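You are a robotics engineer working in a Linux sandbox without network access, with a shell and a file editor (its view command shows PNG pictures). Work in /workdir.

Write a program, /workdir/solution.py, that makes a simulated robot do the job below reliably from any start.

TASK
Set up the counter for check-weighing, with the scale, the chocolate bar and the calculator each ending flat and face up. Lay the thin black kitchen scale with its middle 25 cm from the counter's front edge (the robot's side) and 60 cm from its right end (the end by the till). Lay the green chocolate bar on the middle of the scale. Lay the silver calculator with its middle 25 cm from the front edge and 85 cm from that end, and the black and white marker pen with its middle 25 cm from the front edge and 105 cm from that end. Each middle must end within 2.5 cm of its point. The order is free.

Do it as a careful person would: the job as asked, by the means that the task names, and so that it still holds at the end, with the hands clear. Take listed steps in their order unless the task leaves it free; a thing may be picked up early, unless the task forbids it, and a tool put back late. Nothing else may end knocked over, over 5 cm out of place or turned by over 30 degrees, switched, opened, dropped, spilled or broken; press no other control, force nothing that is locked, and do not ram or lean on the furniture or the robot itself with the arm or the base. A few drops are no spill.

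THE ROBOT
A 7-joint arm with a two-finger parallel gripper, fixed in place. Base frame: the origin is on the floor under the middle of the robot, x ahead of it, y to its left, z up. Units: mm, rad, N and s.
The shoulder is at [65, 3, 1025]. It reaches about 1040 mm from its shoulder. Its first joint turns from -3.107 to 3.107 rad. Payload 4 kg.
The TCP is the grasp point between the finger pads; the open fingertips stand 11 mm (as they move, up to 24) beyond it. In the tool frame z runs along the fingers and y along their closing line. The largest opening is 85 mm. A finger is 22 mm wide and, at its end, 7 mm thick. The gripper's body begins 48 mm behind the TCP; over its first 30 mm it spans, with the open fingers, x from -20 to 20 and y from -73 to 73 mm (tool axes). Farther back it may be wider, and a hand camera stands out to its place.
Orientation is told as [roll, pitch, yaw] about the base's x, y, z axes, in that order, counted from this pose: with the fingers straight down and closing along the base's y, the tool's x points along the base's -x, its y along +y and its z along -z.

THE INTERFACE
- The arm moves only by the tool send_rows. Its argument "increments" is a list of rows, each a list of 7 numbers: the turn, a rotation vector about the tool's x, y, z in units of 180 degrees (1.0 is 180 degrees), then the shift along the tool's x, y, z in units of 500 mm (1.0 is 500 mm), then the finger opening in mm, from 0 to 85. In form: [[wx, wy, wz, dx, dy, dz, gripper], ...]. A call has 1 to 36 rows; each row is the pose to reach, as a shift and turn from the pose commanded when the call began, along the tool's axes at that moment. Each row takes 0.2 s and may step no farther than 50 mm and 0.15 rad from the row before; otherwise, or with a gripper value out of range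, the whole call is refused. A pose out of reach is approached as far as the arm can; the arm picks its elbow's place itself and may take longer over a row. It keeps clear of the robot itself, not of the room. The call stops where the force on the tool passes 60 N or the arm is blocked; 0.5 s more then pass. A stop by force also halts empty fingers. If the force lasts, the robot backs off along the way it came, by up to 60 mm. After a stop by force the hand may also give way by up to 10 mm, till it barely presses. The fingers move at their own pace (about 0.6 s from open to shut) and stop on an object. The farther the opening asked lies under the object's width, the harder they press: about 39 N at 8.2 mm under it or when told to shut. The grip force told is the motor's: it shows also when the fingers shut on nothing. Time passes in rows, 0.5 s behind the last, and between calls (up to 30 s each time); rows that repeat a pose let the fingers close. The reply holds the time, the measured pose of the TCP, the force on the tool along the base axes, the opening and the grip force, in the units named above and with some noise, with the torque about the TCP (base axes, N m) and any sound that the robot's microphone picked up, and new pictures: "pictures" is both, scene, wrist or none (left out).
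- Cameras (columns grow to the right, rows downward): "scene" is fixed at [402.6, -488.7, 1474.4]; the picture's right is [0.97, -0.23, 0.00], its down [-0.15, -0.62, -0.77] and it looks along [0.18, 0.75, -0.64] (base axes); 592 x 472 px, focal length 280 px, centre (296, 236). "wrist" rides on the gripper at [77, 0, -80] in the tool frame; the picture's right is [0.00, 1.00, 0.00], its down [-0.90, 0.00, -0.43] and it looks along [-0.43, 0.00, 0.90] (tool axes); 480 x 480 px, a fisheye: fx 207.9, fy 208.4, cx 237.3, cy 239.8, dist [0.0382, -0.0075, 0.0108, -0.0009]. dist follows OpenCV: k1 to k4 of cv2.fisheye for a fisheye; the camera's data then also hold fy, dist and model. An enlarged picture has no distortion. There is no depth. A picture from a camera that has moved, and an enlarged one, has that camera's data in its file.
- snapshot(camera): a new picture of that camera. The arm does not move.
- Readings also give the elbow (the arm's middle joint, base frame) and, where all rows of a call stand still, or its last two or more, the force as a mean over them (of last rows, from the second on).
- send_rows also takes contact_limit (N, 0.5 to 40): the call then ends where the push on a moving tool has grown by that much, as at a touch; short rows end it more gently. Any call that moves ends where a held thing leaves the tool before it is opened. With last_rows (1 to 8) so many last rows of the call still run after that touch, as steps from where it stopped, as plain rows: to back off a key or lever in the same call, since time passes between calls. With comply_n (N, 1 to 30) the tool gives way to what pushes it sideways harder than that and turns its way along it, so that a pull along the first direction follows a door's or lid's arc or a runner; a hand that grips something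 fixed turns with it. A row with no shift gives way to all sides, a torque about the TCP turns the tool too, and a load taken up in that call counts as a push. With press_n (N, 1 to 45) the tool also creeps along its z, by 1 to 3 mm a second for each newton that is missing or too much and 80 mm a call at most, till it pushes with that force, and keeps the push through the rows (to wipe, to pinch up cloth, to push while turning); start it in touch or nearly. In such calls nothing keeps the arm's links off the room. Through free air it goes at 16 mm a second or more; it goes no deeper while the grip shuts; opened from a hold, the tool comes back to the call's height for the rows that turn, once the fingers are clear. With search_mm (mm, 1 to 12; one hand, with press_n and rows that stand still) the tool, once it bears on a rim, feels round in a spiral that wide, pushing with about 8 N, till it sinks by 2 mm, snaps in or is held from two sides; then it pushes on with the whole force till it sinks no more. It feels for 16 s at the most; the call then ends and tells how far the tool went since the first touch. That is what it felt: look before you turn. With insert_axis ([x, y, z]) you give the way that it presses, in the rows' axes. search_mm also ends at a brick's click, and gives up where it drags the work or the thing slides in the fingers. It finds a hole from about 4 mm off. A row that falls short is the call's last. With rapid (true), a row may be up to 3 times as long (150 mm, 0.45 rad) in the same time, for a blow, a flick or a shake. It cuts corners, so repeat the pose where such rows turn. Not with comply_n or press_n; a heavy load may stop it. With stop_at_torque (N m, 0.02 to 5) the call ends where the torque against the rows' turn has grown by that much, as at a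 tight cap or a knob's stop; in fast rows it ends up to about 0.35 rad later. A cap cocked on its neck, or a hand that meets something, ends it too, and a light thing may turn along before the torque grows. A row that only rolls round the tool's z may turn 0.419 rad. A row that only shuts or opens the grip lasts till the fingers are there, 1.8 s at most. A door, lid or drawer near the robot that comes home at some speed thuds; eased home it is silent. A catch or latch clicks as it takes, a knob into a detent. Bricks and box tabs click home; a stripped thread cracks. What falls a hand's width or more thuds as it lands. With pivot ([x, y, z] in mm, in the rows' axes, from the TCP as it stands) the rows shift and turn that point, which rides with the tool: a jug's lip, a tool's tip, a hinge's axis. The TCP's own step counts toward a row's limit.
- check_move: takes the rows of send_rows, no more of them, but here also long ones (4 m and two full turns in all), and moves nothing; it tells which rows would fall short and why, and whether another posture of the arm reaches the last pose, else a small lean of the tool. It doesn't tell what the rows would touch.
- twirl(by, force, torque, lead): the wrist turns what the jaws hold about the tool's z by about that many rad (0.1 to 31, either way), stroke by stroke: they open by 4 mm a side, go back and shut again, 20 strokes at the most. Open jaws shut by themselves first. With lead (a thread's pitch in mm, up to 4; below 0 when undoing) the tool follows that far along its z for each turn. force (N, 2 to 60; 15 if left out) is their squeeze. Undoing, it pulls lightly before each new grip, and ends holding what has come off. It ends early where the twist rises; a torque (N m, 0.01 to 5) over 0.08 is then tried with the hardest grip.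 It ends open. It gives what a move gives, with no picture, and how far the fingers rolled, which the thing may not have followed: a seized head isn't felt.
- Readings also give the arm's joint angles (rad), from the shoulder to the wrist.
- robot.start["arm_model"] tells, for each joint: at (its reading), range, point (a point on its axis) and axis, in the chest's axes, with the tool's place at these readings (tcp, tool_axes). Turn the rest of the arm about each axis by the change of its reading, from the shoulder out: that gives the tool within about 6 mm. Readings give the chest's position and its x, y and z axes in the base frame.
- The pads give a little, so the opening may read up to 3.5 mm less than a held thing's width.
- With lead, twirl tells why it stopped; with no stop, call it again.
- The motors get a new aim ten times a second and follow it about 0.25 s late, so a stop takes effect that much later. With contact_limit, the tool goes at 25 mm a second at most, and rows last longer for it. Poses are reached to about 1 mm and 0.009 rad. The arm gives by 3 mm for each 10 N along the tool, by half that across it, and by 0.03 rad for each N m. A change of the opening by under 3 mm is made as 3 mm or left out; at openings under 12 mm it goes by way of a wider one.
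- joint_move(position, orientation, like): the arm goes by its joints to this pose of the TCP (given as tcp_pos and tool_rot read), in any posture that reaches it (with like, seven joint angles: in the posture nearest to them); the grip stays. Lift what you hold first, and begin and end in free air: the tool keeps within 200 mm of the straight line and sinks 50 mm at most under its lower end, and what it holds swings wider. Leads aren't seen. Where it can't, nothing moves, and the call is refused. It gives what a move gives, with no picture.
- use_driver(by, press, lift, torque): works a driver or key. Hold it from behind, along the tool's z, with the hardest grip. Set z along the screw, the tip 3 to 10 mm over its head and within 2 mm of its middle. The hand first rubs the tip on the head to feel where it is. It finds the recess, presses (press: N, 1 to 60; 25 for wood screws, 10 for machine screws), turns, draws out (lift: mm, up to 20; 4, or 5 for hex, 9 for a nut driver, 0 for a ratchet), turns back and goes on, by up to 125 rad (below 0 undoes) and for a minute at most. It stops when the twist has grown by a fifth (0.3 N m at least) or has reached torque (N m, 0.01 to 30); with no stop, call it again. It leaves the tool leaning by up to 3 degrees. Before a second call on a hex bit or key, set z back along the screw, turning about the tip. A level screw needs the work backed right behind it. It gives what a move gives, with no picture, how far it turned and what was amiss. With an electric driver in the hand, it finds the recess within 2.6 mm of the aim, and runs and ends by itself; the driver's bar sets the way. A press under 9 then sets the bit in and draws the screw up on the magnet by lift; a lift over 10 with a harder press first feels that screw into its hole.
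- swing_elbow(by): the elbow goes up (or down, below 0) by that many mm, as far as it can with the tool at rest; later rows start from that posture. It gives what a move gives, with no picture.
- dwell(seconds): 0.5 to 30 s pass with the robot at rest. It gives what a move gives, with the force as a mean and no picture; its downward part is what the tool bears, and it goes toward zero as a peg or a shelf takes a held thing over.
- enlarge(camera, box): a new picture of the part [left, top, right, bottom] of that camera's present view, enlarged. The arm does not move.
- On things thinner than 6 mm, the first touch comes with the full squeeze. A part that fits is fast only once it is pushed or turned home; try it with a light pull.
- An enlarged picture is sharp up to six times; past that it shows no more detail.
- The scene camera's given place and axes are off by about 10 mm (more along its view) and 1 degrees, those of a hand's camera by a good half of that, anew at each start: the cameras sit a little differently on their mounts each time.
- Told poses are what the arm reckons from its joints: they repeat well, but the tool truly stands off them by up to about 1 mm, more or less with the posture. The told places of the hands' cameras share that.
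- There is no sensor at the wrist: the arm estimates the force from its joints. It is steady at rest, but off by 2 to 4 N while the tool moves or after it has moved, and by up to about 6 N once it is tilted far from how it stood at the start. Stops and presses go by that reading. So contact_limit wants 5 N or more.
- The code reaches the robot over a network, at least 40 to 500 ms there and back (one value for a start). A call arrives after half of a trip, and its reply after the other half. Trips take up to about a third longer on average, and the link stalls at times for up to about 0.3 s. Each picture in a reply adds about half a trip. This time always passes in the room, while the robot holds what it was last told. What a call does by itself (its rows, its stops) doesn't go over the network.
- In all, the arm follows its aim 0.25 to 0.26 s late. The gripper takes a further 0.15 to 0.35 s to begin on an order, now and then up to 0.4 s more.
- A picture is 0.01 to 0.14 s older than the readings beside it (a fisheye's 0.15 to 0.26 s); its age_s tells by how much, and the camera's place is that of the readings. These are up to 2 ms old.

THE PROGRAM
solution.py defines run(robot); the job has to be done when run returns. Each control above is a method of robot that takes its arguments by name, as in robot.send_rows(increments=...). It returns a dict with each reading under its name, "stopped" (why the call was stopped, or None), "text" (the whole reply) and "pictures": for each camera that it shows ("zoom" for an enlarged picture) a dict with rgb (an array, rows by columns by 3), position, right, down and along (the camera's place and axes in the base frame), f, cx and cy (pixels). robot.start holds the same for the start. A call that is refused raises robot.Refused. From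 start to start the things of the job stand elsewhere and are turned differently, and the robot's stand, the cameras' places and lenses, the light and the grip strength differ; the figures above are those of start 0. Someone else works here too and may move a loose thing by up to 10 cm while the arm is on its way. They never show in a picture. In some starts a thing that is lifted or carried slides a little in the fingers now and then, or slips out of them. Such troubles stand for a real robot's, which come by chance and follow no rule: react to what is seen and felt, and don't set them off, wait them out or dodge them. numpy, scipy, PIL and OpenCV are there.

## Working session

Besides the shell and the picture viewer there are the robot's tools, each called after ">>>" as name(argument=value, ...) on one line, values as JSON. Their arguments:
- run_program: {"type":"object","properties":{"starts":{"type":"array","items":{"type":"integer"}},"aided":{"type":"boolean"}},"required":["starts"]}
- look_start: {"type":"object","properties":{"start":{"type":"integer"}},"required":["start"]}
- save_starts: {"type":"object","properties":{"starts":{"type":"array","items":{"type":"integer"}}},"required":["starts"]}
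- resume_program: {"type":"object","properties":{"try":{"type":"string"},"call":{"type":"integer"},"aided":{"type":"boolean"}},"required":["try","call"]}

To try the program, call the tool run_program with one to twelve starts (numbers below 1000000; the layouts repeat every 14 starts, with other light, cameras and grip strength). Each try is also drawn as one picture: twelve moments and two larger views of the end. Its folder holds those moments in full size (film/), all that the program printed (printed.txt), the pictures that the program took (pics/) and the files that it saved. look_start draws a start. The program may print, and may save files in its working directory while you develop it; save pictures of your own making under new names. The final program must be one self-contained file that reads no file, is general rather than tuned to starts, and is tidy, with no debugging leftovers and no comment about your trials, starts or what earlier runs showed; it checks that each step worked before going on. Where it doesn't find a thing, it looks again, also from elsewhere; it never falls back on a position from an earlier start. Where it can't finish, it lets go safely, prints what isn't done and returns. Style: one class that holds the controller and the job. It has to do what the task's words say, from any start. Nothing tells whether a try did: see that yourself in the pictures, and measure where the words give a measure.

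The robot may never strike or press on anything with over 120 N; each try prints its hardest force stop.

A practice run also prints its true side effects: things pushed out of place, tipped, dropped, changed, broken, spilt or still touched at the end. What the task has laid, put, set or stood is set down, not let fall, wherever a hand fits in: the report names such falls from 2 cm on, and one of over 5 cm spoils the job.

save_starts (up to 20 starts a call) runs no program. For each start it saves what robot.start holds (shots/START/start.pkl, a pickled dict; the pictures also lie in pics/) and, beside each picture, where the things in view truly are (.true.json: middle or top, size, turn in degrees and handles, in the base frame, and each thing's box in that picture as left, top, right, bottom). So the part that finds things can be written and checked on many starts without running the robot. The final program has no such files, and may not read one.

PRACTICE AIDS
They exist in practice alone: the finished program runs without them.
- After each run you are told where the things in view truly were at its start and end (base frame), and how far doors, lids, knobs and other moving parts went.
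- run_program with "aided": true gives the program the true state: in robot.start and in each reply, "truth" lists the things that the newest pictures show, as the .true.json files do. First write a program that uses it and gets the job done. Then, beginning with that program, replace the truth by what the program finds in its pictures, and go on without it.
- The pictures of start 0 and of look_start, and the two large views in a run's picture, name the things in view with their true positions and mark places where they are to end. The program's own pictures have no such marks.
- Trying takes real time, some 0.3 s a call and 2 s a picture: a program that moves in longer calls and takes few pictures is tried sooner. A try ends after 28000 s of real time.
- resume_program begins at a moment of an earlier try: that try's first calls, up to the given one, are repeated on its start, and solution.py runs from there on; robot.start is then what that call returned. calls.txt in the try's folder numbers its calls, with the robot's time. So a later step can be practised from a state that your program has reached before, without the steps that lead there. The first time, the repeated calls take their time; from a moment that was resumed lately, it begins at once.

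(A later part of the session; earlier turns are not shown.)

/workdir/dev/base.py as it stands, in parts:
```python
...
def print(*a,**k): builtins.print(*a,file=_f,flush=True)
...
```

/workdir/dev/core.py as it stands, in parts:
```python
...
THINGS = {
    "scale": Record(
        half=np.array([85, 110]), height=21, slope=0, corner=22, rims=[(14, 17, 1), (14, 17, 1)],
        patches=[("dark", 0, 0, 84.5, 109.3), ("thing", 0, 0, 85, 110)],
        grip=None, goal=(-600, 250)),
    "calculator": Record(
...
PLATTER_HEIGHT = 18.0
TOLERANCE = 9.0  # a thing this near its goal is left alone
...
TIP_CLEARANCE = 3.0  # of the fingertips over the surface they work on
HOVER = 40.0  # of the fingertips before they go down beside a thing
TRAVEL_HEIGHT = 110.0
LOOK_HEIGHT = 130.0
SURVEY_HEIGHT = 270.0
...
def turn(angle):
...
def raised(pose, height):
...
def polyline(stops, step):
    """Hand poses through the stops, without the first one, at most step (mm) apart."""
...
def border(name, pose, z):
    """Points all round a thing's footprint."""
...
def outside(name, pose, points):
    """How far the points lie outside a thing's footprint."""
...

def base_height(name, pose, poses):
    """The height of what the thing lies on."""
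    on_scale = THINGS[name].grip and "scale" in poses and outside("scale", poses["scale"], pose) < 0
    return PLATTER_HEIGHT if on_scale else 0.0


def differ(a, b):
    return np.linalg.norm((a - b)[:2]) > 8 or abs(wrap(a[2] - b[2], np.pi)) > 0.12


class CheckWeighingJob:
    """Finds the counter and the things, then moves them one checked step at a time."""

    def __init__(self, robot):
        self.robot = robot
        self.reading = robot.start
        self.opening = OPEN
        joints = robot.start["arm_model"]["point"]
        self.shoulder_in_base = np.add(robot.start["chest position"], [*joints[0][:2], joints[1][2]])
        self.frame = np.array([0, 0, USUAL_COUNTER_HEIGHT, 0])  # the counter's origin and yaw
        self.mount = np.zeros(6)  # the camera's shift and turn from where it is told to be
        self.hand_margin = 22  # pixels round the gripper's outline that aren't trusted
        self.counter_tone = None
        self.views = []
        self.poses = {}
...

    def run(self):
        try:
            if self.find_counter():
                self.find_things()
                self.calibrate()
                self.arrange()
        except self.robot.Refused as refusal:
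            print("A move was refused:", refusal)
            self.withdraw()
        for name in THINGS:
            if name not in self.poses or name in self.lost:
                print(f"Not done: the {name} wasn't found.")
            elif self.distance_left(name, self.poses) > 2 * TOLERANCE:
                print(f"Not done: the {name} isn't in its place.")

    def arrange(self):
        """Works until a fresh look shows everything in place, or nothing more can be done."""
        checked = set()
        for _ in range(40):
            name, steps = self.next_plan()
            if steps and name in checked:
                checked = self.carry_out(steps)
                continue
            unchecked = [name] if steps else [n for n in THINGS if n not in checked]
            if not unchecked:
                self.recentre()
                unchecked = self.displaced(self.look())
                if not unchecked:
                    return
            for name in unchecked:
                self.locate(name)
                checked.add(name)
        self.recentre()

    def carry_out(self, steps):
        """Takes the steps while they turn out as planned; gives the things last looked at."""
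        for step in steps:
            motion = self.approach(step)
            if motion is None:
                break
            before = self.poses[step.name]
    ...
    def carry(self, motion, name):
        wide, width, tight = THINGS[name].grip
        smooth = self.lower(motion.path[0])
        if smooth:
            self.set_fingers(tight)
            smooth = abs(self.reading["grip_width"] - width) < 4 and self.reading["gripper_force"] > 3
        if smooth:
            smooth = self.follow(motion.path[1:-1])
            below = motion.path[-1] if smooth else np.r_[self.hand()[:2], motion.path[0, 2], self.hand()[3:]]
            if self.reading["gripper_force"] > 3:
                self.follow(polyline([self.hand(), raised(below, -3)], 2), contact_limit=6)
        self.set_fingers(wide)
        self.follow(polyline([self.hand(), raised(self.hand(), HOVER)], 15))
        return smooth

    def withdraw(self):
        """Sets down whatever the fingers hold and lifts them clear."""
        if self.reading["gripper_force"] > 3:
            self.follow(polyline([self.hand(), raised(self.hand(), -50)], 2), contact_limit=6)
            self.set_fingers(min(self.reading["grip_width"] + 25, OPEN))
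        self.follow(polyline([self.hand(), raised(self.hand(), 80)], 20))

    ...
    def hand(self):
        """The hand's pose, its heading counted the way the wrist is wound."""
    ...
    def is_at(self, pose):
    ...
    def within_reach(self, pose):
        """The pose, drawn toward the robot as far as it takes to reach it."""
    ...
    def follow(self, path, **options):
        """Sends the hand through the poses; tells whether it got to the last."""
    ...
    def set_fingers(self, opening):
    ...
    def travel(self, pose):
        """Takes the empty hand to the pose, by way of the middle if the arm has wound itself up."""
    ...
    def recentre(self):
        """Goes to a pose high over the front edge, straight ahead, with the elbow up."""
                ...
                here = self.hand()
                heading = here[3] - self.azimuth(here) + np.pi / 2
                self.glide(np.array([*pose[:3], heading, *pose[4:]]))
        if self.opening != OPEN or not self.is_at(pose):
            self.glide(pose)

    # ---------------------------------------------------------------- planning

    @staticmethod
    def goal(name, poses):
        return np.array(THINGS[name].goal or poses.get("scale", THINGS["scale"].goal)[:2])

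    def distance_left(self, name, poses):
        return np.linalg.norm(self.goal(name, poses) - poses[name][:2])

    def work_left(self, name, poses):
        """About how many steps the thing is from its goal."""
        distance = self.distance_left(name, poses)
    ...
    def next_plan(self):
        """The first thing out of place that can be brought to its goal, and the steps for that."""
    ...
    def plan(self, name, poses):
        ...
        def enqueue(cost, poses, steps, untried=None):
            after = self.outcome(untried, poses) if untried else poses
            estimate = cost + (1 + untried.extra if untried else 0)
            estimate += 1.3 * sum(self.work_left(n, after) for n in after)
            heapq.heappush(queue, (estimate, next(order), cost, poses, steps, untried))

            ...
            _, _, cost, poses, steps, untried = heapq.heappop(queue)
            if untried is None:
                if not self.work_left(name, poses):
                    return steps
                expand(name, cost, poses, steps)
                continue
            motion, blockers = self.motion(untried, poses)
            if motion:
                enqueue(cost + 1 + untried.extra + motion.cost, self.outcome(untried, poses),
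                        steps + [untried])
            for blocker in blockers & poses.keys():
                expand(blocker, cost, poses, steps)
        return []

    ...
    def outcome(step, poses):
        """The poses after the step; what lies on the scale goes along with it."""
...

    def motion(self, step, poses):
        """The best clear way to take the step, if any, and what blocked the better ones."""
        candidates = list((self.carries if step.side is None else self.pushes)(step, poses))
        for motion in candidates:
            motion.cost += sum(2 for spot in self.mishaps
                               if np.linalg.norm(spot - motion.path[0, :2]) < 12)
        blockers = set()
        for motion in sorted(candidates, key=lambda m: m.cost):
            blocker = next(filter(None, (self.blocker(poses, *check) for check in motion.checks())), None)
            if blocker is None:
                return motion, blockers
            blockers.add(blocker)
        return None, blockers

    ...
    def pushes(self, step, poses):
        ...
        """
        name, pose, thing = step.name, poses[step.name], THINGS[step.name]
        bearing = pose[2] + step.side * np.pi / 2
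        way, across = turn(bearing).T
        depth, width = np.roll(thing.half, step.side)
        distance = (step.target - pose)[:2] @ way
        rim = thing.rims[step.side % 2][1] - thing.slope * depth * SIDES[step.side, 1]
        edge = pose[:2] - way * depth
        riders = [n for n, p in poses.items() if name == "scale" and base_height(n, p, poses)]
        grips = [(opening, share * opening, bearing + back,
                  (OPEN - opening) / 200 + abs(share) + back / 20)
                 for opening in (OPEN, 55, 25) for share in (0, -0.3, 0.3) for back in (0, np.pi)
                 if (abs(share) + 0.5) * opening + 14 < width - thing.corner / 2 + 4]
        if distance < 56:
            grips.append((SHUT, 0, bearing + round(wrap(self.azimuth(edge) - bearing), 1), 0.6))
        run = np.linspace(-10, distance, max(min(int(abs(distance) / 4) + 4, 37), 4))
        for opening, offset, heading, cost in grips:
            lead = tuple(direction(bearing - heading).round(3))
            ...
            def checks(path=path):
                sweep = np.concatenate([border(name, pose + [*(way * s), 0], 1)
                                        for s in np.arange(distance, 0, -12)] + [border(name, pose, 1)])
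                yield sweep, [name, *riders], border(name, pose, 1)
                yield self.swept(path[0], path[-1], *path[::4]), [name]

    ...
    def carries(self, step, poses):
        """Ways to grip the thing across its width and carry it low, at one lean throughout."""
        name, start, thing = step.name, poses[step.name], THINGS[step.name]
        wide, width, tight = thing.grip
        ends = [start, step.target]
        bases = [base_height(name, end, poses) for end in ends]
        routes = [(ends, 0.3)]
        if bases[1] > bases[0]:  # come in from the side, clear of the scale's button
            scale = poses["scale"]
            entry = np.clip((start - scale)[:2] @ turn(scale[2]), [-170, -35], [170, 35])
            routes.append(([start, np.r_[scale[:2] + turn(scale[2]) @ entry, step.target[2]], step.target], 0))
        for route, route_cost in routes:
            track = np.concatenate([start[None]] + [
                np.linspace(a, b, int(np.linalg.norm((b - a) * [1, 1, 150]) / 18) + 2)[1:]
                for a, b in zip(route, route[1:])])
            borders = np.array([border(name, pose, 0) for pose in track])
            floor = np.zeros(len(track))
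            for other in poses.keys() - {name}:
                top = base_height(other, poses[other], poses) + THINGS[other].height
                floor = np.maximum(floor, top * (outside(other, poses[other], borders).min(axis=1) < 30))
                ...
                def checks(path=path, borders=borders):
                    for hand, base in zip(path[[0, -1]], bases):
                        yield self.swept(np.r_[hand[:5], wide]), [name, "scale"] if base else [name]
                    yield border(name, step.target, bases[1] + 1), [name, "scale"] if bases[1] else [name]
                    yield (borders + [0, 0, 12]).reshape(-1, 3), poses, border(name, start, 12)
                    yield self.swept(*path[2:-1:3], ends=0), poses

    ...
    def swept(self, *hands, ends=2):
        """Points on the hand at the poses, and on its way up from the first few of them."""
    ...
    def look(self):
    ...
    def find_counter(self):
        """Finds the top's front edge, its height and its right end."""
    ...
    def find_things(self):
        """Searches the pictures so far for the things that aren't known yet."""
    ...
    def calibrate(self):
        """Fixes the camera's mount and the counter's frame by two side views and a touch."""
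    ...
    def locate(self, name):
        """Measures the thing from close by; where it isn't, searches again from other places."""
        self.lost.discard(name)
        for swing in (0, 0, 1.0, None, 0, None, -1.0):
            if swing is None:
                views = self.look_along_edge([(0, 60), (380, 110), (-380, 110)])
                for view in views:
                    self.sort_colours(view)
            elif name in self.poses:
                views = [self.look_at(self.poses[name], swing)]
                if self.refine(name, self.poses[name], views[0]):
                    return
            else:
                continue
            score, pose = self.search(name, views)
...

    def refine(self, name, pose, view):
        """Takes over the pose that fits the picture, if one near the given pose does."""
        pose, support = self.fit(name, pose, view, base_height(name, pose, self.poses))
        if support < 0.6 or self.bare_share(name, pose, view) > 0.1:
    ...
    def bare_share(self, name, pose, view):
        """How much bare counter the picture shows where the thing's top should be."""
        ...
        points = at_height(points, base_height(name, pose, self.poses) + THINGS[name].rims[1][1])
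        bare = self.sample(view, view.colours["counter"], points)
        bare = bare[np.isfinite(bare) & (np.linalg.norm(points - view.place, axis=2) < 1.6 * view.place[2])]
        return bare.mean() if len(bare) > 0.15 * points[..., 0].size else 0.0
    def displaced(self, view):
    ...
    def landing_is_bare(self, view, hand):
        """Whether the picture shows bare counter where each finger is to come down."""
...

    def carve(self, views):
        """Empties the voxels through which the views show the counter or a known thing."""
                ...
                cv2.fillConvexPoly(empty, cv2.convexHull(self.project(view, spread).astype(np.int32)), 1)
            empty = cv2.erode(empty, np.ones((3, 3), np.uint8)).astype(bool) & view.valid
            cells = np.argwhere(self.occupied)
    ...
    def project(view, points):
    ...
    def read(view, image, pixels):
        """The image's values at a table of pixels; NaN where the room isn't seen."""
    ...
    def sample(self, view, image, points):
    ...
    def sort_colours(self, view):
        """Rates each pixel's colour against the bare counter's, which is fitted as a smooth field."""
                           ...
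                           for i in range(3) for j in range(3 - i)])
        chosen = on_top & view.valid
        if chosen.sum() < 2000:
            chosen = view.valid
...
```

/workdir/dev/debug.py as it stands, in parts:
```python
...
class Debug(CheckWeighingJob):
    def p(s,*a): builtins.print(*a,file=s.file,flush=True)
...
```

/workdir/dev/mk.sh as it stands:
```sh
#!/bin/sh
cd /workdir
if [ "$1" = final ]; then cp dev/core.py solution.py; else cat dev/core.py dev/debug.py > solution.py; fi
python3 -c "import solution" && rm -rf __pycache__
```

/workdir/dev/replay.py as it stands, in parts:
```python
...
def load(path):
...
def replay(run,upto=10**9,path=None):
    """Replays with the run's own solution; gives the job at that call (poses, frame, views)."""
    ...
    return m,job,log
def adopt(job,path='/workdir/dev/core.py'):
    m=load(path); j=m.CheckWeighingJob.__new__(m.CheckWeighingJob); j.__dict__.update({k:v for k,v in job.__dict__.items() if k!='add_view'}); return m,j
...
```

```bash
cd /workdir && for d in runs/011_start{2,3,5,6} runs/012_start{8,9,10,13}; do echo == $d; sed -n '12,300p' $d/dbg.txt | cut -c1-150 | grep -E 'DOUBT|LANDING|TRUE move|  push |search|  carry ' | grep -B1 -E 'DOUBT|LANDING|search'; done
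```

```text
== runs/011_start2
    search scale 0.82 [-588.  132.    0.]
== runs/011_start3
      TRUE move calculator [-826.76   96.32   -0.  ] z 930.0 tilt 0
    shares {'scale': 0.79, 'calculator': 0.02, 'pen': 0.0, 'bar': 0.0} DOUBT #19
    shares {'scale': 0.8, 'calculator': 0.26, 'pen': 0.0, 'bar': 0.0} DOUBT #23
    search calculator 0.79 [-828.   92.    0.]
    search calculator 0.8 [-828.   92.    0.]
    shares {'scale': 0.79, 'calculator': 0.28, 'pen': 0.0, 'bar': 0.0} DOUBT #31
    search calculator 0.81 [-824.   92.    0.]
    search calculator 0.81 [-828.   92.    0.]
    shares {'scale': 0.78, 'calculator': 0.3, 'pen': 0.0, 'bar': 0.0} DOUBT #41
--
      TRUE move kitchen scale [-680.98  250.36   -0.  ] z 929.0 tilt 0
    shares {'scale': 0.56, 'calculator': 0.0, 'pen': 0.0, 'bar': 0.0} DOUBT #49
    shares {'scale': 0.54, 'calculator': 0.0, 'pen': 0.0, 'bar': 0.0} DOUBT #53
== runs/011_start5
    shares {'scale': 0.62, 'calculator': 0.0, 'pen': 0.0, 'bar': 0.0} DOUBT #19
    shares {'scale': 0.63, 'calculator': 0.0, 'pen': 0.0, 'bar': 0.0} DOUBT #23
== runs/011_start6
      TRUE move kitchen scale [-598.57  248.86   -0.  ] z 929.0 tilt 0
    shares {'scale': 0.0, 'calculator': 0.14, 'pen': 0.0, 'bar': 0.0} DOUBT #29
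    shares {'scale': 0.0, 'calculator': 0.14, 'pen': 0.0, 'bar': 0.0} DOUBT #33
== runs/012_start8
      TRUE move kitchen scale [-661.59  252.8    -0.02] z 929.0 tilt 0
    shares {'scale': 0.6, 'calculator': 0.0, 'pen': 0.0, 'bar': 0.0} DOUBT #43
    shares {'scale': 0.59, 'calculator': 0.0, 'pen': 0.0, 'bar': 0.0} DOUBT #47
--
      TRUE move marker pen [-989.77  129.99    0.02] z 929.0 tilt 0
    shares {'scale': 0.0, 'calculator': 0.0, 'pen': 1.0, 'bar': 0.0} DOUBT #67
      TRUE move marker pen [-957.94  149.06    0.03] z 929.0 tilt 0
    search pen 0.64 [-956.    152.      0.13]
--
      TRUE move marker pen [-1032.13   229.02     0.05] z 929.0 tilt 0
    search pen 0.72 [-1032.     232.       0.13]
== runs/012_start9
      TRUE move kitchen scale [-685.35  189.6    -0.02] z 929.0 tilt 0
    shares {'scale': 0.65, 'pen': 0.0, 'bar': 0.0, 'calculator': 0.0} DOUBT #21
    search scale 0.81 [-688.  192.    0.]
    shares {'scale': 0.6, 'pen': 0.0, 'bar': 0.0, 'calculator': 0.0} DOUBT #27
    LANDING not bare #27
    shares {'scale': 0.59, 'pen': 0.0, 'bar': 0.0, 'calculator': 0.0} DOUBT #31
    LANDING not bare #31
--
      TRUE move kitchen scale [-601.21  248.31   -0.02] z 929.0 tilt 0
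    LANDING not bare #49
    LANDING not bare #53
== runs/012_start10
      TRUE move kitchen scale [-625.99  253.55   -0.02] z 929.0 tilt 0
    shares {'scale': 0.61, 'calculator': 0.0, 'pen': 0.0, 'bar': 0.0} DOUBT #27
    LANDING not bare #27
    shares {'scale': 0.6, 'calculator': 0.0, 'pen': 0.0, 'bar': 0.0} DOUBT #31
    LANDING not bare #31
--
      TRUE move marker pen [-1036.74   111.19     0.04] z 929.0 tilt 0
    shares {'scale': 0.0, 'calculator': 0.0, 'pen': 1.0, 'bar': 0.0} DOUBT #59
    search pen 0.69 [-1032.     116.       0.13]
== runs/012_start13
    shares {'scale': 0.61, 'calculator': 0.0, 'pen': 0.0, 'bar': 0.0} DOUBT #19
    shares {'scale': 0.59, 'calculator': 0.0, 'pen': 0.0, 'bar': 0.0} DOUBT #23
--
      TRUE move calculator [-893.09  217.07   -0.03] z 930.0 tilt 0
    shares {'scale': 0.0, 'calculator': 0.27, 'pen': 0.0, 'bar': 0.0} DOUBT #41
      TRUE move calculator [-881.8   231.24   -0.03] z 930.0 tilt 0
    search calculator 0.84 [-880.    232.      6.15]
```

```bash
cd /workdir && sed -n '11,50p' runs/011_start3/dbg.txt | cut -c1-190; cat > /tmp/t.py <<'EOF'
import sys; sys.path.insert(0,'/workdir/dev')
from replay import *
rows=[]
for run,c in (('011_start3',19),('011_start3',23),('011_start5',19),('012_start9',27),('012_start9',49),('012_start10',27),('011_start6',29),('012_start8',43)):
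    m,job,log=replay(run,c)
    v=job.views[-1]
    img=v.lens['rgb'][...,::-1].copy()
    g=np.clip(img.astype(float)*1.5,0,255).astype(np.uint8)
    cm=np.dstack([v.colours['counter'],v.colours['dark'],v.colours['light']])*v.valid[...,None]*255
    rows.append(np.vstack([g,cm.astype(np.uint8)]))
cv2.imwrite('/tmp/o.png',cv2.resize(np.vstack([np.hstack(rows[:4]),np.hstack(rows[4:])]),None,fx=.8,fy=.8,interpolation=cv2.INTER_AREA))
EOF
python3 /tmp/t.py >/dev/null
```

```text
cal [-1.8 -1.1 -1.   0. ] [-5.73  0.18  3.26 -9.73  3.81  6.78] {'scale': array([-2. , -1.8, -0.6]), 'calculator': array([-0.2, -1.7,  0.4]), 'pen': array([-0.9, -2.2,  0.1]), 'bar': array([
    {'scale': array([-683.78,  131.93,   -0.01]), 'calculator': array([-863.7 ,  145.55,    0.01]), 'pen': array([-997.36,  148.01,    0.  ]), 'bar': array([-392.34,  192.87,   -0.01])} shou
plan scale 0.1s [('scale', 0, [-601.3, 131.0, -0.0]), ('scale', 1, [-600.0, 250.0, -0.0])]
    fit scale 0.93 [-684.06  132.19   -0.  ] bare 0.0 #17
  locate scale [-684.06  132.19   -0.  ] err [-2.3 -1.5 -0.2] 
plan scale 0.0s [('scale', 0, [-600.4, 131.9, -0.0]), ('scale', 1, [-600.0, 250.0, -0.0])]
      TRUE move calculator [-826.76   96.32   -0.  ] z 930.0 tilt 0
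    shares {'scale': 0.79, 'calculator': 0.02, 'pen': 0.0, 'bar': 0.0} DOUBT #19
    fit scale 0.84 [-683.83  131.91   -0.01] bare 0.0 #21
  locate scale [-683.83  131.91   -0.01] err [-2.1 -1.8 -0.7] 
    shares {'scale': 0.8, 'calculator': 0.26, 'pen': 0.0, 'bar': 0.0} DOUBT #23
    fit calculator 0.09 [-864.01  149.28    0.09] bare 0.56 #25
    search calculator 0.79 [-828.   92.    0.]
    fit calculator 1.0 [-826.47   92.09   -0.01] bare 0.14 #27
    search calculator 0.8 [-828.   92.    0.]
    fit calculator 1.0 [-825.4    92.32   -0.01] bare 0.05 #29
  locate calculator [-825.4    92.32   -0.01] err [-0.1 -2.6 -0.4] 
plan scale 0.1s [('scale', 1, [-682.2, 251.1, -0.0]), ('scale', 0, [-600.0, 250.0, -0.0])]
    shares {'scale': 0.79, 'calculator': 0.28, 'pen': 0.0, 'bar': 0.0} DOUBT #31
    fit calculator 1.0 [-825.93   91.36   -0.01] bare 0.12 #33
    search calculator 0.81 [-824.   92.    0.]
    fit calculator 1.0 [-826.15   92.06   -0.01] bare 0.12 #35
    search calculator 0.81 [-828.   92.    0.]
    fit calculator 1.0 [-825.19   92.33   -0.01] bare 0.04 #37
  locate calculator [-825.19   92.33   -0.01] err [ 0.2 -2.6 -0.4] 
    fit scale 1.0 [-684.2   132.17   -0.01] bare 0.0 #39
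  locate scale [-684.2   132.17   -0.01] err [-2.4 -1.5 -0.3] 
    shares {'scale': 0.78, 'calculator': 0.3, 'pen': 0.0, 'bar': 0.0} DOUBT #41
  push [-685.04    1.25   14.3     1.56    0.     85.  ] -> [-684.21  130.19   14.3     1.56    0.     85.  ] 0.0
    lower True [ 0.48 -0.92 -0.63] #43 t=84 hand=[-684.56    0.33   13.67    1.56   -0.     85.  ] w=85.1 gf=0.0 F=[1.0, -0.7, 2.5] q=[ 0.49  0.25  0.03  1.97 -0.01  0.92  0.33]
      TRUE move kitchen scale [-680.98  250.36   -0.  ] z 929.0 tilt 0
    pushed True
    fit scale 0.93 [-683.23  248.68   -0.01] bare 0.0 #47
  locate scale [-683.23  248.68   -0.01] err [-2.3 -1.7 -0.5] 
    shares {'scale': 0.56, 'calculator': 0.0, 'pen': 0.0, 'bar': 0.0} DOUBT #49
    fit scale 0.93 [-683.03  248.78   -0.01] bare 0.0 #51
  locate scale [-683.03  248.78   -0.01] err [-2.1 -1.6 -0.6] 
    shares {'scale': 0.54, 'calculator': 0.0, 'pen': 0.0, 'bar': 0.0} DOUBT #53
  push [-788.95  250.05   14.3    -0.01    0.     85.  ] -> [-695.95  248.93   14.3    -0.01    0.     85.  ] 0.0
    lower True [-0.85 -0.67 -1.13] #55 t=109 hand=[-789.8   249.38   13.17   -0.01    0.     85.  ] w=85.1 gf=0.1 F=[0.5, -1.1, 1.0] q=[ 0.94  0.76  0.34  1.13 -0.24  1.3  -1.42]
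```

View /tmp/o.png

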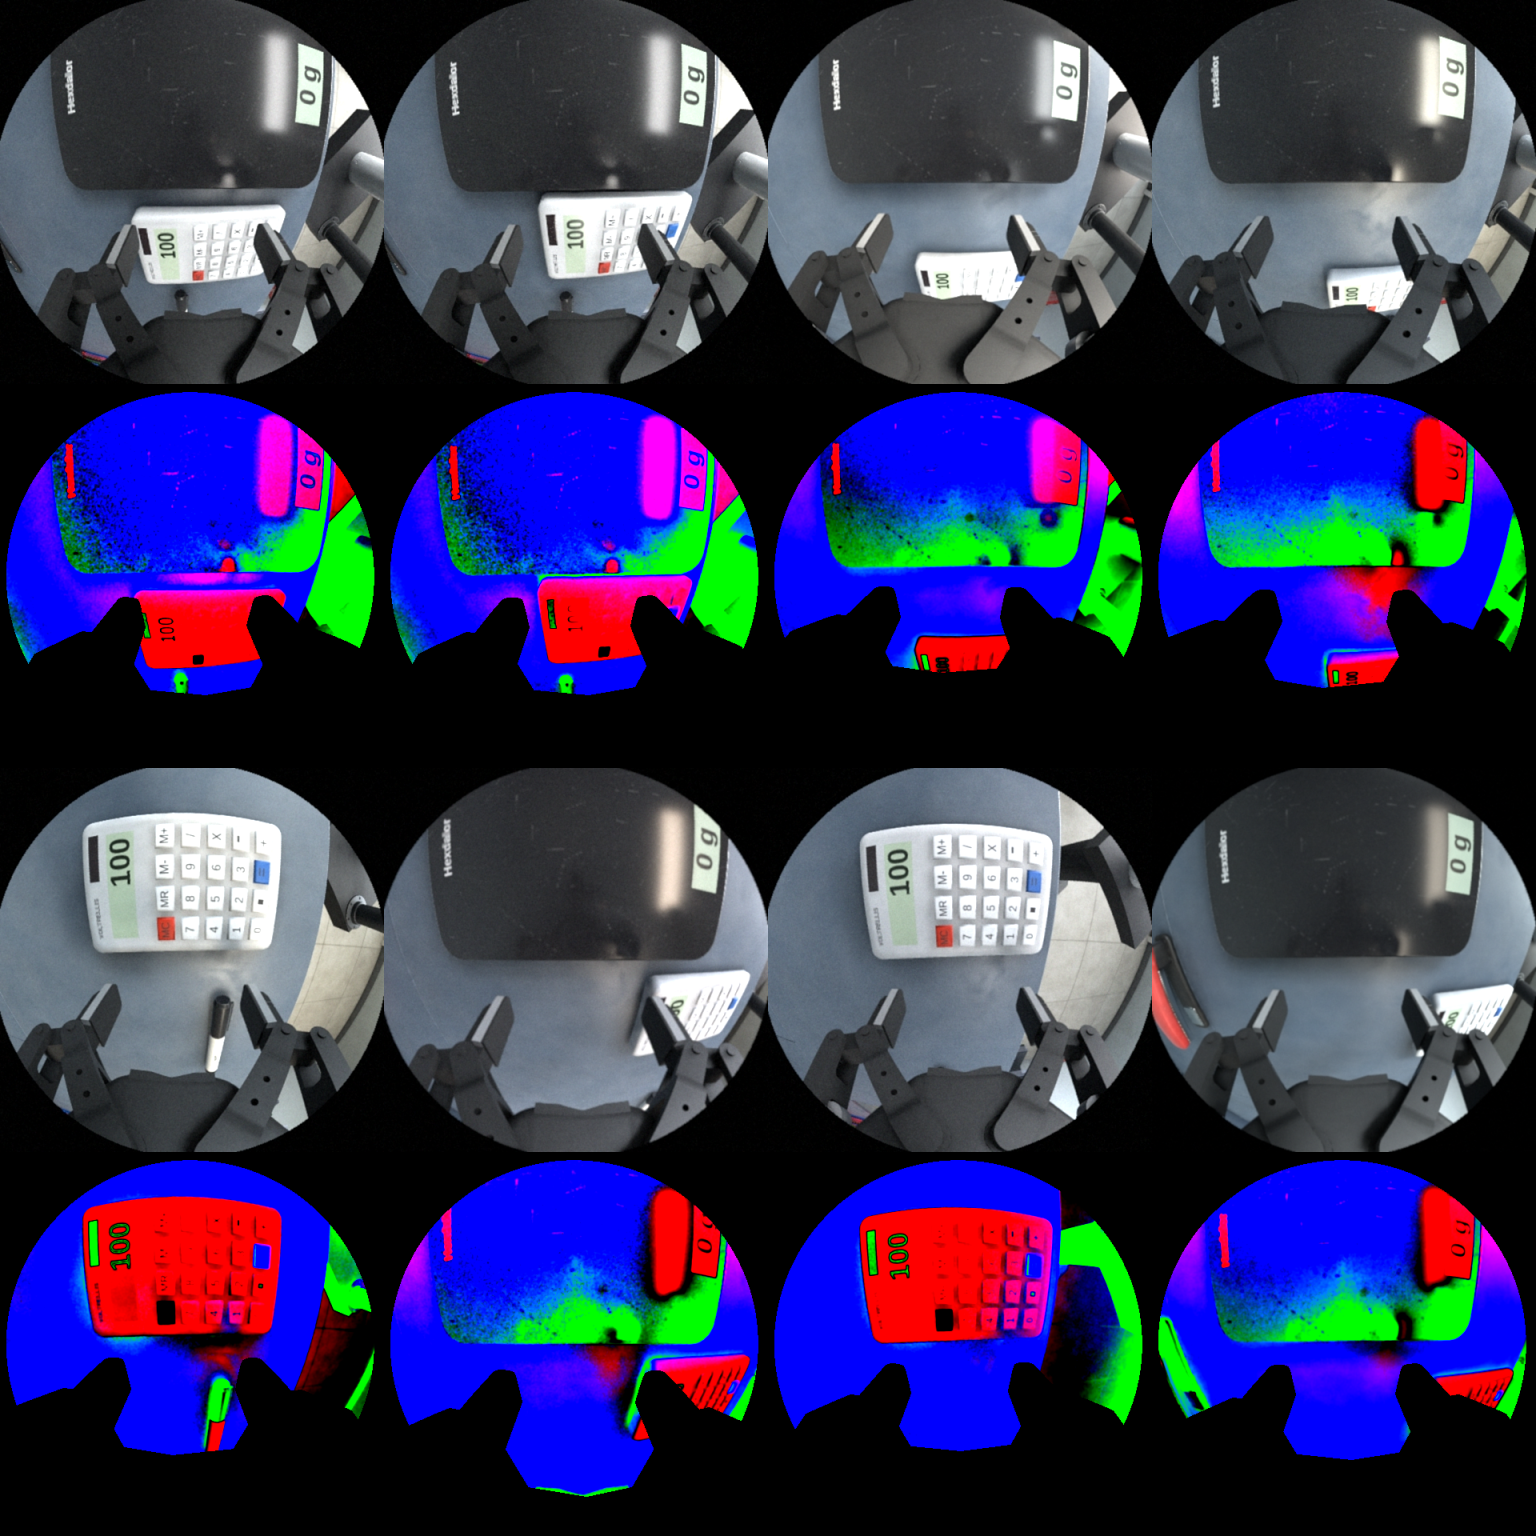

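```bash
cd /workdir && cat > dev/moves.py <<'EOF'
import sys,glob,pickle,numpy as np
np.set_printoptions(suppress=True,precision=0,linewidth=200)
N=('kitchen scale','calculator','marker pen','chocolate bar')
for d in sorted(sum([glob.glob(f'/workdir/runs/{a}_start*') for a in sys.argv[1:]],[])):
    start,log=pickle.load(open(d+'/log.pkl','rb')); T={}; contact=-9
    R=[('start',{},start)]+log
    for i,(k,kw,r) in enumerate(R):
        if not isinstance(r,dict): continue
        if kw.get('contact_limit'): contact=i
        for t in r.get('truth') or []:
            o=T.get(t['name']); T[t['name']]=t
            if o and t['name'] in N and np.linalg.norm(np.subtract(o['centre'],t['centre']))>4 and i-contact>3:
                ds=[np.round(np.subtract(R[j][2]['tcp_pos'],o['centre'])) for j in (i-2,i-1,i) if isinstance(R[j][2],dict)]
                print(d.split('/')[-1],i,k,t['name'],'t',[R[j][2]['t'] for j in (i-2,i-1,i) if isinstance(R[j][2],dict)],'moved',np.subtract(t['centre'],o['centre']),'dist',[(int(np.linalg.norm(x[:2])),int(x[2])) for x in ds])
EOF
python3 dev/moves.py 010 011 012
```

```text
Traceback (most recent call last):
  File "/workdir/dev/moves.py", line 13, in <module>
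    ds=[np.round(np.subtract(R[j][2]['tcp_pos'],o['centre'])) for j in (i-2,i-1,i) if isinstance(R[j][2],dict)]
                             ~~~~~~~^^^^^^^^^^^
KeyError: 'tcp_pos'
```

```bash
cd /workdir && python3 - <<'EOF'
s=open('dev/moves.py').read()
s=s.replace("R=[('start',{},start)]+log","R=[('start',{},start)]+log; last=start\n    for j,(k,kw,r) in enumerate(R):\n        if isinstance(r,dict):\n            if 'tcp_pos' in r: last=r\n            else: r['tcp_pos']=last['tcp_pos']; r.setdefault('t',-1)")
open('dev/moves.py','w').write(s)
EOF
python3 dev/moves.py 010 011 012; python3 - <<'EOF'
import pickle
s,l=pickle.load(open('/workdir/runs/011_start3/log.pkl','rb'))
for k,kw,r in l[17:21]: print(k,list(r.keys()),r['text'][:200].replace('\n',' '), [ (p.get('age_s')) for p in r['pictures'].values()] if r.get('pictures') else '')
EOF
```

```text
010_start0 36 send_rows calculator t [79.2, -1, 83.9] moved [-59.   5.   0.] dist [(56, 120), (56, 120), (70, 43)]
010_start0 38 send_rows calculator t [83.9, -1, 88.6] moved [-19.   1.   0.] dist [(46, 43), (46, 43), (62, 120)]
011_start1 18 send_rows kitchen scale t [44.4, -1, 46.9] moved [24. 24.  0.] dist [(52, 120), (52, 120), (131, 44)]
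011_start1 19 snapshot kitchen scale t [-1, 46.9, -1] moved [10. 10.  0.] dist [(83, 120), (165, 44), (165, 44)]
011_start1 20 send_rows kitchen scale t [46.9, -1, 48.0] moved [19. 18.  0.] dist [(179, 44), (179, 44), (178, 45)]
011_start3 18 send_rows calculator t [44.1, -1, 47.8] moved [-10. -62.   0.] dist [(180, 119), (180, 119), (74, 43)]
011_start4 58 send_rows marker pen t [135.7, -1, 139.3] moved [ 18. -58.   0.] dist [(54, 120), (54, 120), (2, 57)]
011_start4 59 snapshot marker pen t [-1, 139.3, -1] moved [  6. -19.   0.] dist [(21, 120), (62, 57), (62, 57)]
012_start10 58 send_rows marker pen t [143.1, -1, 147.1] moved [ 44. -20.   0.] dist [(53, 121), (53, 121), (6, 60)]
012_start10 59 snapshot marker pen t [-1, 147.1, -1] moved [18. -8.  0.] dist [(61, 121), (42, 60), (42, 60)]
012_start12 18 send_rows kitchen scale t [51.3, -1, 56.0] moved [  4. -19.   0.] dist [(55, 122), (55, 122), (106, 46)]
012_start12 19 snapshot kitchen scale t [-1, 56.0, -1] moved [  8. -50.   0.] dist [(50, 122), (123, 46), (123, 46)]
012_start13 40 send_rows calculator t [85.0, -1, 89.7] moved [58.  9.  0.] dist [(55, 119), (55, 119), (67, 44)]
012_start13 42 send_rows calculator t [89.7, -1, 94.3] moved [17.  2.  0.] dist [(113, 44), (113, 44), (99, 120)]
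012_start8 66 send_rows marker pen t [146.6, -1, 150.2] moved [ 47. -12.   0.] dist [(53, 120), (53, 120), (7, 59)]
012_start8 67 snapshot marker pen t [-1, 150.2, -1] moved [12. -3.  0.] dist [(72, 120), (41, 59), (41, 59)]
012_start8 68 send_rows marker pen t [150.2, -1, 153.7] moved [36. -9.  0.] dist [(54, 59), (54, 59), (80, 121)]
012_start9 20 send_rows kitchen scale t [49.1, -1, 53.8] moved [ 3. -3.  0.] dist [(52, 121), (52, 121), (107, 46)]
012_start9 21 snapshot kitchen scale t [-1, 53.8, -1] moved [ 38. -40.   0.] dist [(53, 121), (112, 46), (112, 46)]
send_rows ['stopped', 'text', 't', 'tcp_pos', 'tool_rot', 'ft_force', 'torque', 'grip_width', 'gripper_force', 'joint angles', 'elbow', "joints allow a turn about the tool's z of", 'chest position', 'chest axes', 'truth', 'pictures'] t: 47.8 tcp_pos: [394.0, 327.9, 973.4] tool_rot: [0.002, -0.005, 2.358] ft_force: [2.0, -1.1, 1.6] torque: [0.09, 0.25, 0.04] grip_width: 85.1 gripper_force: 0.0 joint angles: [0.855, 0.44, 0.127, 1.5 
snapshot ['stopped', 'text', 'taken', 'truth', 'pictures'] taken [0.212]
send_rows ['stopped', 'text', 't', 'tcp_pos', 'tool_rot', 'ft_force', 'torque', 'grip_width', 'gripper_force', 'joint angles', 'elbow', "joints allow a turn about the tool's z of", 'chest position', 'chest axes', 'truth', 'pictures'] t: 51.6 tcp_pos: [422.4, 223.2, 1049.5] tool_rot: [-0.002, 0.155, -2.594] ft_force: [1.1, 0.1, 1.3] torque: [-0.03, 0.24, 0.1] grip_width: 85.1 gripper_force: 0.1 joint angles: [0.51, 0.182, -0.047, 1 
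snapshot ['stopped', 'text', 'taken', 'truth', 'pictures'] taken [0.212]
```

```bash
cd /workdir && cp dev/core.py dev/old/core_v1.py && python3 - <<'EOF'
s=open('dev/core.py').read()
def rep(a,b,n=1):
    global s
    assert s.count(a)>=1,a
    if n==1: assert s.count(a)==1,a
    s=s.replace(a,b)
def between(a,b,new):
    global s
    i=s.index(a); j=s.index(b,i); s=s[:i]+new+s[j:]

between('def base_height(','def differ(','''def base_height(name, pose, poses):
    """The height of a thing's underside at its middle; it may lie or lean on the scale."""
    if not THINGS[name].grip or "scale" not in poses:
        return 0.0
    middle = outside("scale", poses["scale"], pose)
    if middle < 0:
        return PLATTER_HEIGHT
    beyond = outside("scale", poses["scale"], border(name, pose, 0))
    return PLATTER_HEIGHT * (1 - middle / beyond.max()) if beyond.min() < -4 else 0.0


def riders(name, poses):
    """The things that go along with this one because they lie on it."""
    return [other for other, pose in poses.items()
            if name == "scale" and base_height(other, pose, poses) == PLATTER_HEIGHT]


def moved(poses, name, target):
    """The poses after one thing has gone to the target."""
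    shift = np.append((target - poses[name])[:2], 0)
    return {**poses, name: target, **{other: poses[other] + shift for other in riders(name, poses)}}


''')

between('    def run(self):\n        try:','    def withdraw(self):','''    def run(self):
        try:
            if self.find_counter():
                self.find_things()
                self.calibrate()
                for _ in range(3):
                    self.arrange()
                    self.recentre()
                    if not self.displaced(self.look()):
                        break
        except (self.robot.Refused, ValueError) as trouble:
            print("Had to stop:", trouble)
            self.withdraw()
        for name in THINGS:
            if name not in self.poses or name in self.lost:
                print(f"Not done: the {name} wasn't found.")
            elif self.distance_left(name, self.poses) > 2 * TOLERANCE:
                print(f"Not done: the {name} isn't in its place.")

    def arrange(self):
        """Works until fresh looks show everything in place, or nothing more can be done."""
        checked = set()
        for _ in range(50):
            name, steps = self.next_plan()
            unchecked = [n for n in ([name] if steps else THINGS) if n not in checked]
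            if unchecked:
                self.locate(unchecked[0])
                checked.add(unchecked[0])
            elif steps:
                checked = self.carry_out(steps)
            else:
                return

    def carry_out(self, steps):
        """Takes the steps while they turn out as planned; gives the thing last looked at."""
        for step in steps:
            motion = self.approach(step)
            if motion is None:
                break
            before = self.poses[step.name]
            smooth = self.push(motion) if step.side is not None else self.carry(motion, step.name)
            expected = step.target if smooth else before + [*(self.hand() - motion.path[0])[:2], 0]
            self.lift()
            self.poses = moved(self.poses, step.name, expected)
            self.locate(step.name)
            if not differ(before, self.poses[step.name]):
                self.mishaps.append(motion.path[0, :2])
            if step.name in self.lost or differ(step.target, self.poses[step.name]):
                break
        return {step.name}

    def approach(self, step):
        """Brings the fingers down at the step's start, in stages and with a look at each.

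        Gives the step's motion if everything still lies as it was planned for.
        """
        dismissed = set()
        while motion := self.motion(step, self.poses)[0]:
            before = dict(self.poses)
            arrived = self.travel(raised(motion.path[0], HOVER))
            for height in (SKIM, 0, None):
                view = self.look()
                doubted = self.displaced(view)
                if height is not None and not self.landing_is_bare(view, motion.path[0]):
                    doubted.add(step.name)
                if not arrived or doubted - dismissed:
                    break
                if height is None:
                    return motion
                if height and step.side is None and self.refine(step.name, view):
                    motion = self.motion(step, self.poses)[0] or motion
                    self.travel(raised(motion.path[0], HOVER))
                arrived = self.lower(raised(motion.path[0], height))
            self.lift()
            for name in doubted - dismissed or {step.name}:
                self.locate(name)
            if doubted & self.lost or any(differ(before[n], self.poses[n]) for n in before):
                return None
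            if not arrived:
                self.mishaps.append(motion.path[0, :2])
                return None
            dismissed |= doubted
        return None

    def lower(self, pose):
        """Takes the fingers down to the pose unless they meet something on the way."""
        self.follow(polyline([self.hand(), pose], 4), contact_limit=6)
        return abs(self.hand()[2] - pose[2]) < 3 and self.is_at(pose)

    def lift(self):
        self.follow([self.within_reach(p)
                     for p in polyline([self.hand(), raised(self.hand(), HOVER)], 15)])

    def push(self, motion):
        smooth = self.follow(motion.path[1:], contact_limit=25)
        away = motion.path[0, :2] - motion.path[1, :2]
        self.follow([self.hand() + [*(5 * away / np.linalg.norm(away)), 2, 0, 0, 0]])
        return smooth

    def carry(self, motion, name):
        wide, width, tight = THINGS[name].grip
        self.set_fingers(tight)
        smooth = abs(self.reading["grip_width"] - width) < 4 and self.is_holding()
        smooth = smooth and self.follow(motion.path[1:-1])
        if self.is_holding():
            here = self.hand()
            below = motion.path[-1] if smooth else raised(here, motion.path[0, 2] - here[2])
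            self.follow(polyline([here, raised(below, -3)], 2), contact_limit=6)
        self.set_fingers(wide)
        return smooth

    def is_holding(self):
        return self.reading["gripper_force"] > 3

''')
rep('''        if self.reading["gripper_force"] > 3:
            self.follow(polyline([self.hand(), raised(self.hand(), -50)], 2), contact_limit=6)''','''        if self.is_holding():
            self.follow(polyline([self.hand(), raised(self.hand(), -50)], 2), contact_limit=6)''')
rep('''HOVER = 40.0  # of the fingertips before they go down beside a thing
''','''HOVER = 40.0  # of the fingertips before they go down beside a thing
SKIM = 22.0  # the stage after that, just over the things' tops
''')
rep('after = self.outcome(untried, poses) if untried else poses','after = moved(poses, untried.name, untried.target) if untried else poses')
rep('''                enqueue(cost + 1 + untried.extra + motion.cost, self.outcome(untried, poses),
                        steps + [untried])''','''                enqueue(cost + 1 + untried.extra + motion.cost,
                        moved(poses, untried.name, untried.target), steps + [untried])''')
between('    @staticmethod\n    def outcome(','    def motion(','')
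rep('''        riders = [n for n, p in poses.items() if name == "scale" and base_height(n, p, poses)]
''','')
rep('yield sweep, [name, *riders], border(name, pose, 1)','yield sweep, [name, *riders(name, poses)], border(name, pose, 1)')
between('''        routes = [(ends, 0.3)]''','''        for route, route_cost in routes:''','''        exempt = [[name, "scale"] if base == PLATTER_HEIGHT else [name] for base in bases]
        routes = [(ends, 0.6)]
        if bases[1] and not bases[0]:  # come in end first, clear of the scale's button
            middle, axes = poses["scale"][:2], turn(poses["scale"][2])
            x, y = (start[:2] - middle) @ axes
            gates = [(np.copysign(max(abs(x), 175), x), y), (np.copysign(175, x), np.clip(y, -25, 25))]
            gates = [np.append(middle + axes @ gate, step.target[2]) for gate in gates[abs(x) > 175:]]
            routes.append(([start, *gates, step.target], 0))
''')
rep('gates[abs(x) > 175:]','gates[int(abs(x) > 175):]')
rep('''                    for hand, base in zip(path[[0, -1]], bases):
                        yield self.swept(np.r_[hand[:5], wide]), [name, "scale"] if base else [name]
                    yield border(name, step.target, bases[1] + 1), [name, "scale"] if bases[1] else [name]
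''','''                    for hand, ignored in zip(path[[0, -1]], exempt):
                        yield self.swept(np.r_[hand[:5], wide]), ignored
                    yield border(name, step.target, bases[1] + 1), exempt[1]
''')
rep('''                if self.refine(name, self.poses[name], views[0]):''','''                if self.refine(name, views[0]):''')
rep('''    def refine(self, name, pose, view):
        """Takes over the pose that fits the picture, if one near the given pose does."""
''','''    def refine(self, name, view):
        """Takes over the pose that fits the picture, if one near the expected pose does."""
        pose = self.poses[name]
''')
rep('''        bare = self.sample(view, view.colours["counter"], points)
        bare = bare[np.isfinite(bare) & (np.lin''','''        bare = self.sample(view, view.colours["counter"] * (1 - view.colours["light"]), points)
        bare = bare[np.isfinite(bare) & (np.lin''')
between('''    def carve(self, views):''','''            empty = cv2.erode(''','''    def silhouettes(self, view):
        """The pixels that the known things should cover, with a little to spare."""
        covered = np.zeros(view.valid.shape, np.uint8)
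        for name, pose in self.poses.items():
            top = base_height(name, pose, self.poses) + THINGS[name].height
            spread = np.concatenate([border(name, pose + [*(side * 7), 0], z)
                                     for side in SIDES for z in (0, top)])
            hull = cv2.convexHull(self.project(view, spread).astype(np.int32))
            cv2.fillConvexPoly(covered, hull, 1)
        return covered.astype(bool)

    def carve(self, views):
        """Empties the voxels through which the views show the counter or a known thing."""
        for view in views:
            empty = ((view.colours["counter"] > 0.5) | self.silhouettes(view)).astype(np.uint8)
''')
rep('chosen = on_top & view.valid\n','chosen = on_top & view.valid & ~self.silhouettes(view)\n')
open('dev/core.py','w').write(s)
EOF
cat > /tmp/t.py <<'EOF'
import sys; sys.path.insert(0,'/workdir/dev')
from replay import *
rows=[]
for run,c in (('011_start3',19),('011_start3',23),('011_start5',19),('012_start9',27),('012_start9',49),('012_start10',27),('011_start6',29),('012_start8',43)):
    m,job,log=replay(run,c)
    m,job=adopt(job)
    v=job.views[-1]; job.sort_colours(v)
    print(run,c,{n:round(float(job.bare_share(n,p,v)),2) for n,p in job.poses.items()})
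    cm=np.dstack([v.colours['counter'],v.colours['dark'],v.colours['light']])*v.valid[...,None]*255
    rows.append(cm.astype(np.uint8))
cv2.imwrite('/tmp/o.png',cv2.resize(np.vstack([np.hstack(rows[:4]),np.hstack(rows[4:])]),None,fx=.6,fy=.6,interpolation=cv2.INTER_AREA))
EOF
python3 /tmp/t.py | grep -v replay
```

```text
011_start3 19 {'scale': 0.0, 'calculator': 0.02, 'pen': 0.0, 'bar': 0.0}
011_start3 23 {'scale': 0.0, 'calculator': 0.24, 'pen': 0.0, 'bar': 0.0}
011_start5 19 {'scale': 0.02, 'calculator': 0.0, 'pen': 0.0, 'bar': 0.0}
012_start9 27 {'scale': 0.0, 'pen': 0.0, 'bar': 0.0, 'calculator': 0.0}
012_start9 49 {'scale': 0.0, 'pen': 0.0, 'bar': 0.0, 'calculator': 0.02}
012_start10 27 {'scale': 0.0, 'calculator': 0.0, 'pen': 0.0, 'bar': 0.0}
011_start6 29 {'scale': 0.0, 'calculator': 0.04, 'pen': 0.0, 'bar': 0.0}
012_start8 43 {'scale': 0.0, 'calculator': 0.0, 'pen': 0.0, 'bar': 0.0}
```

View /tmp/o.png

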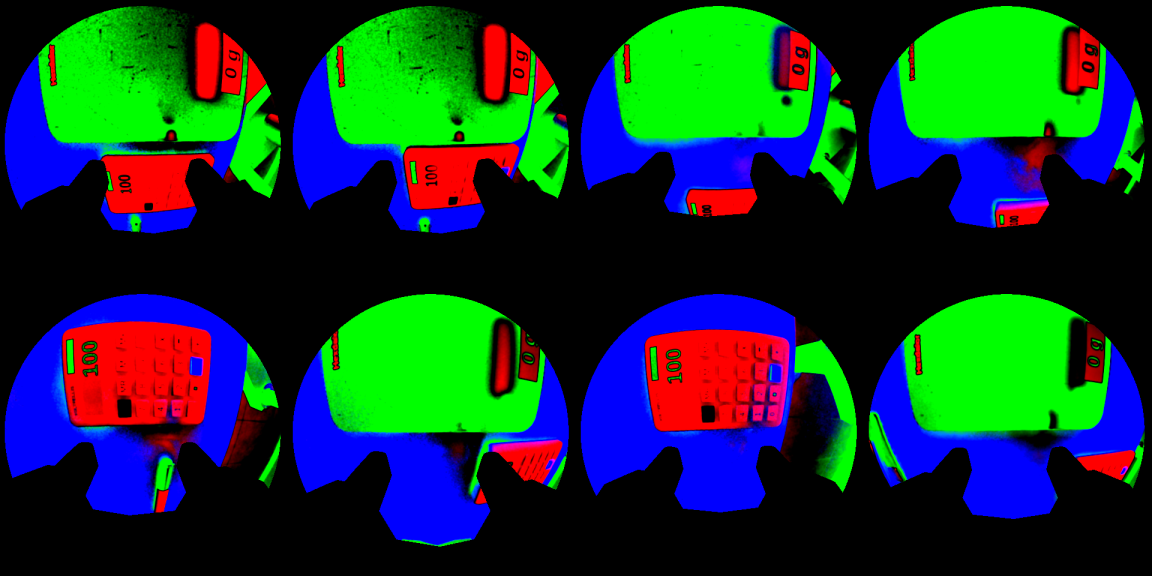

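```bash
cd /workdir && dev/mk.sh
```

```text
(no output)
```

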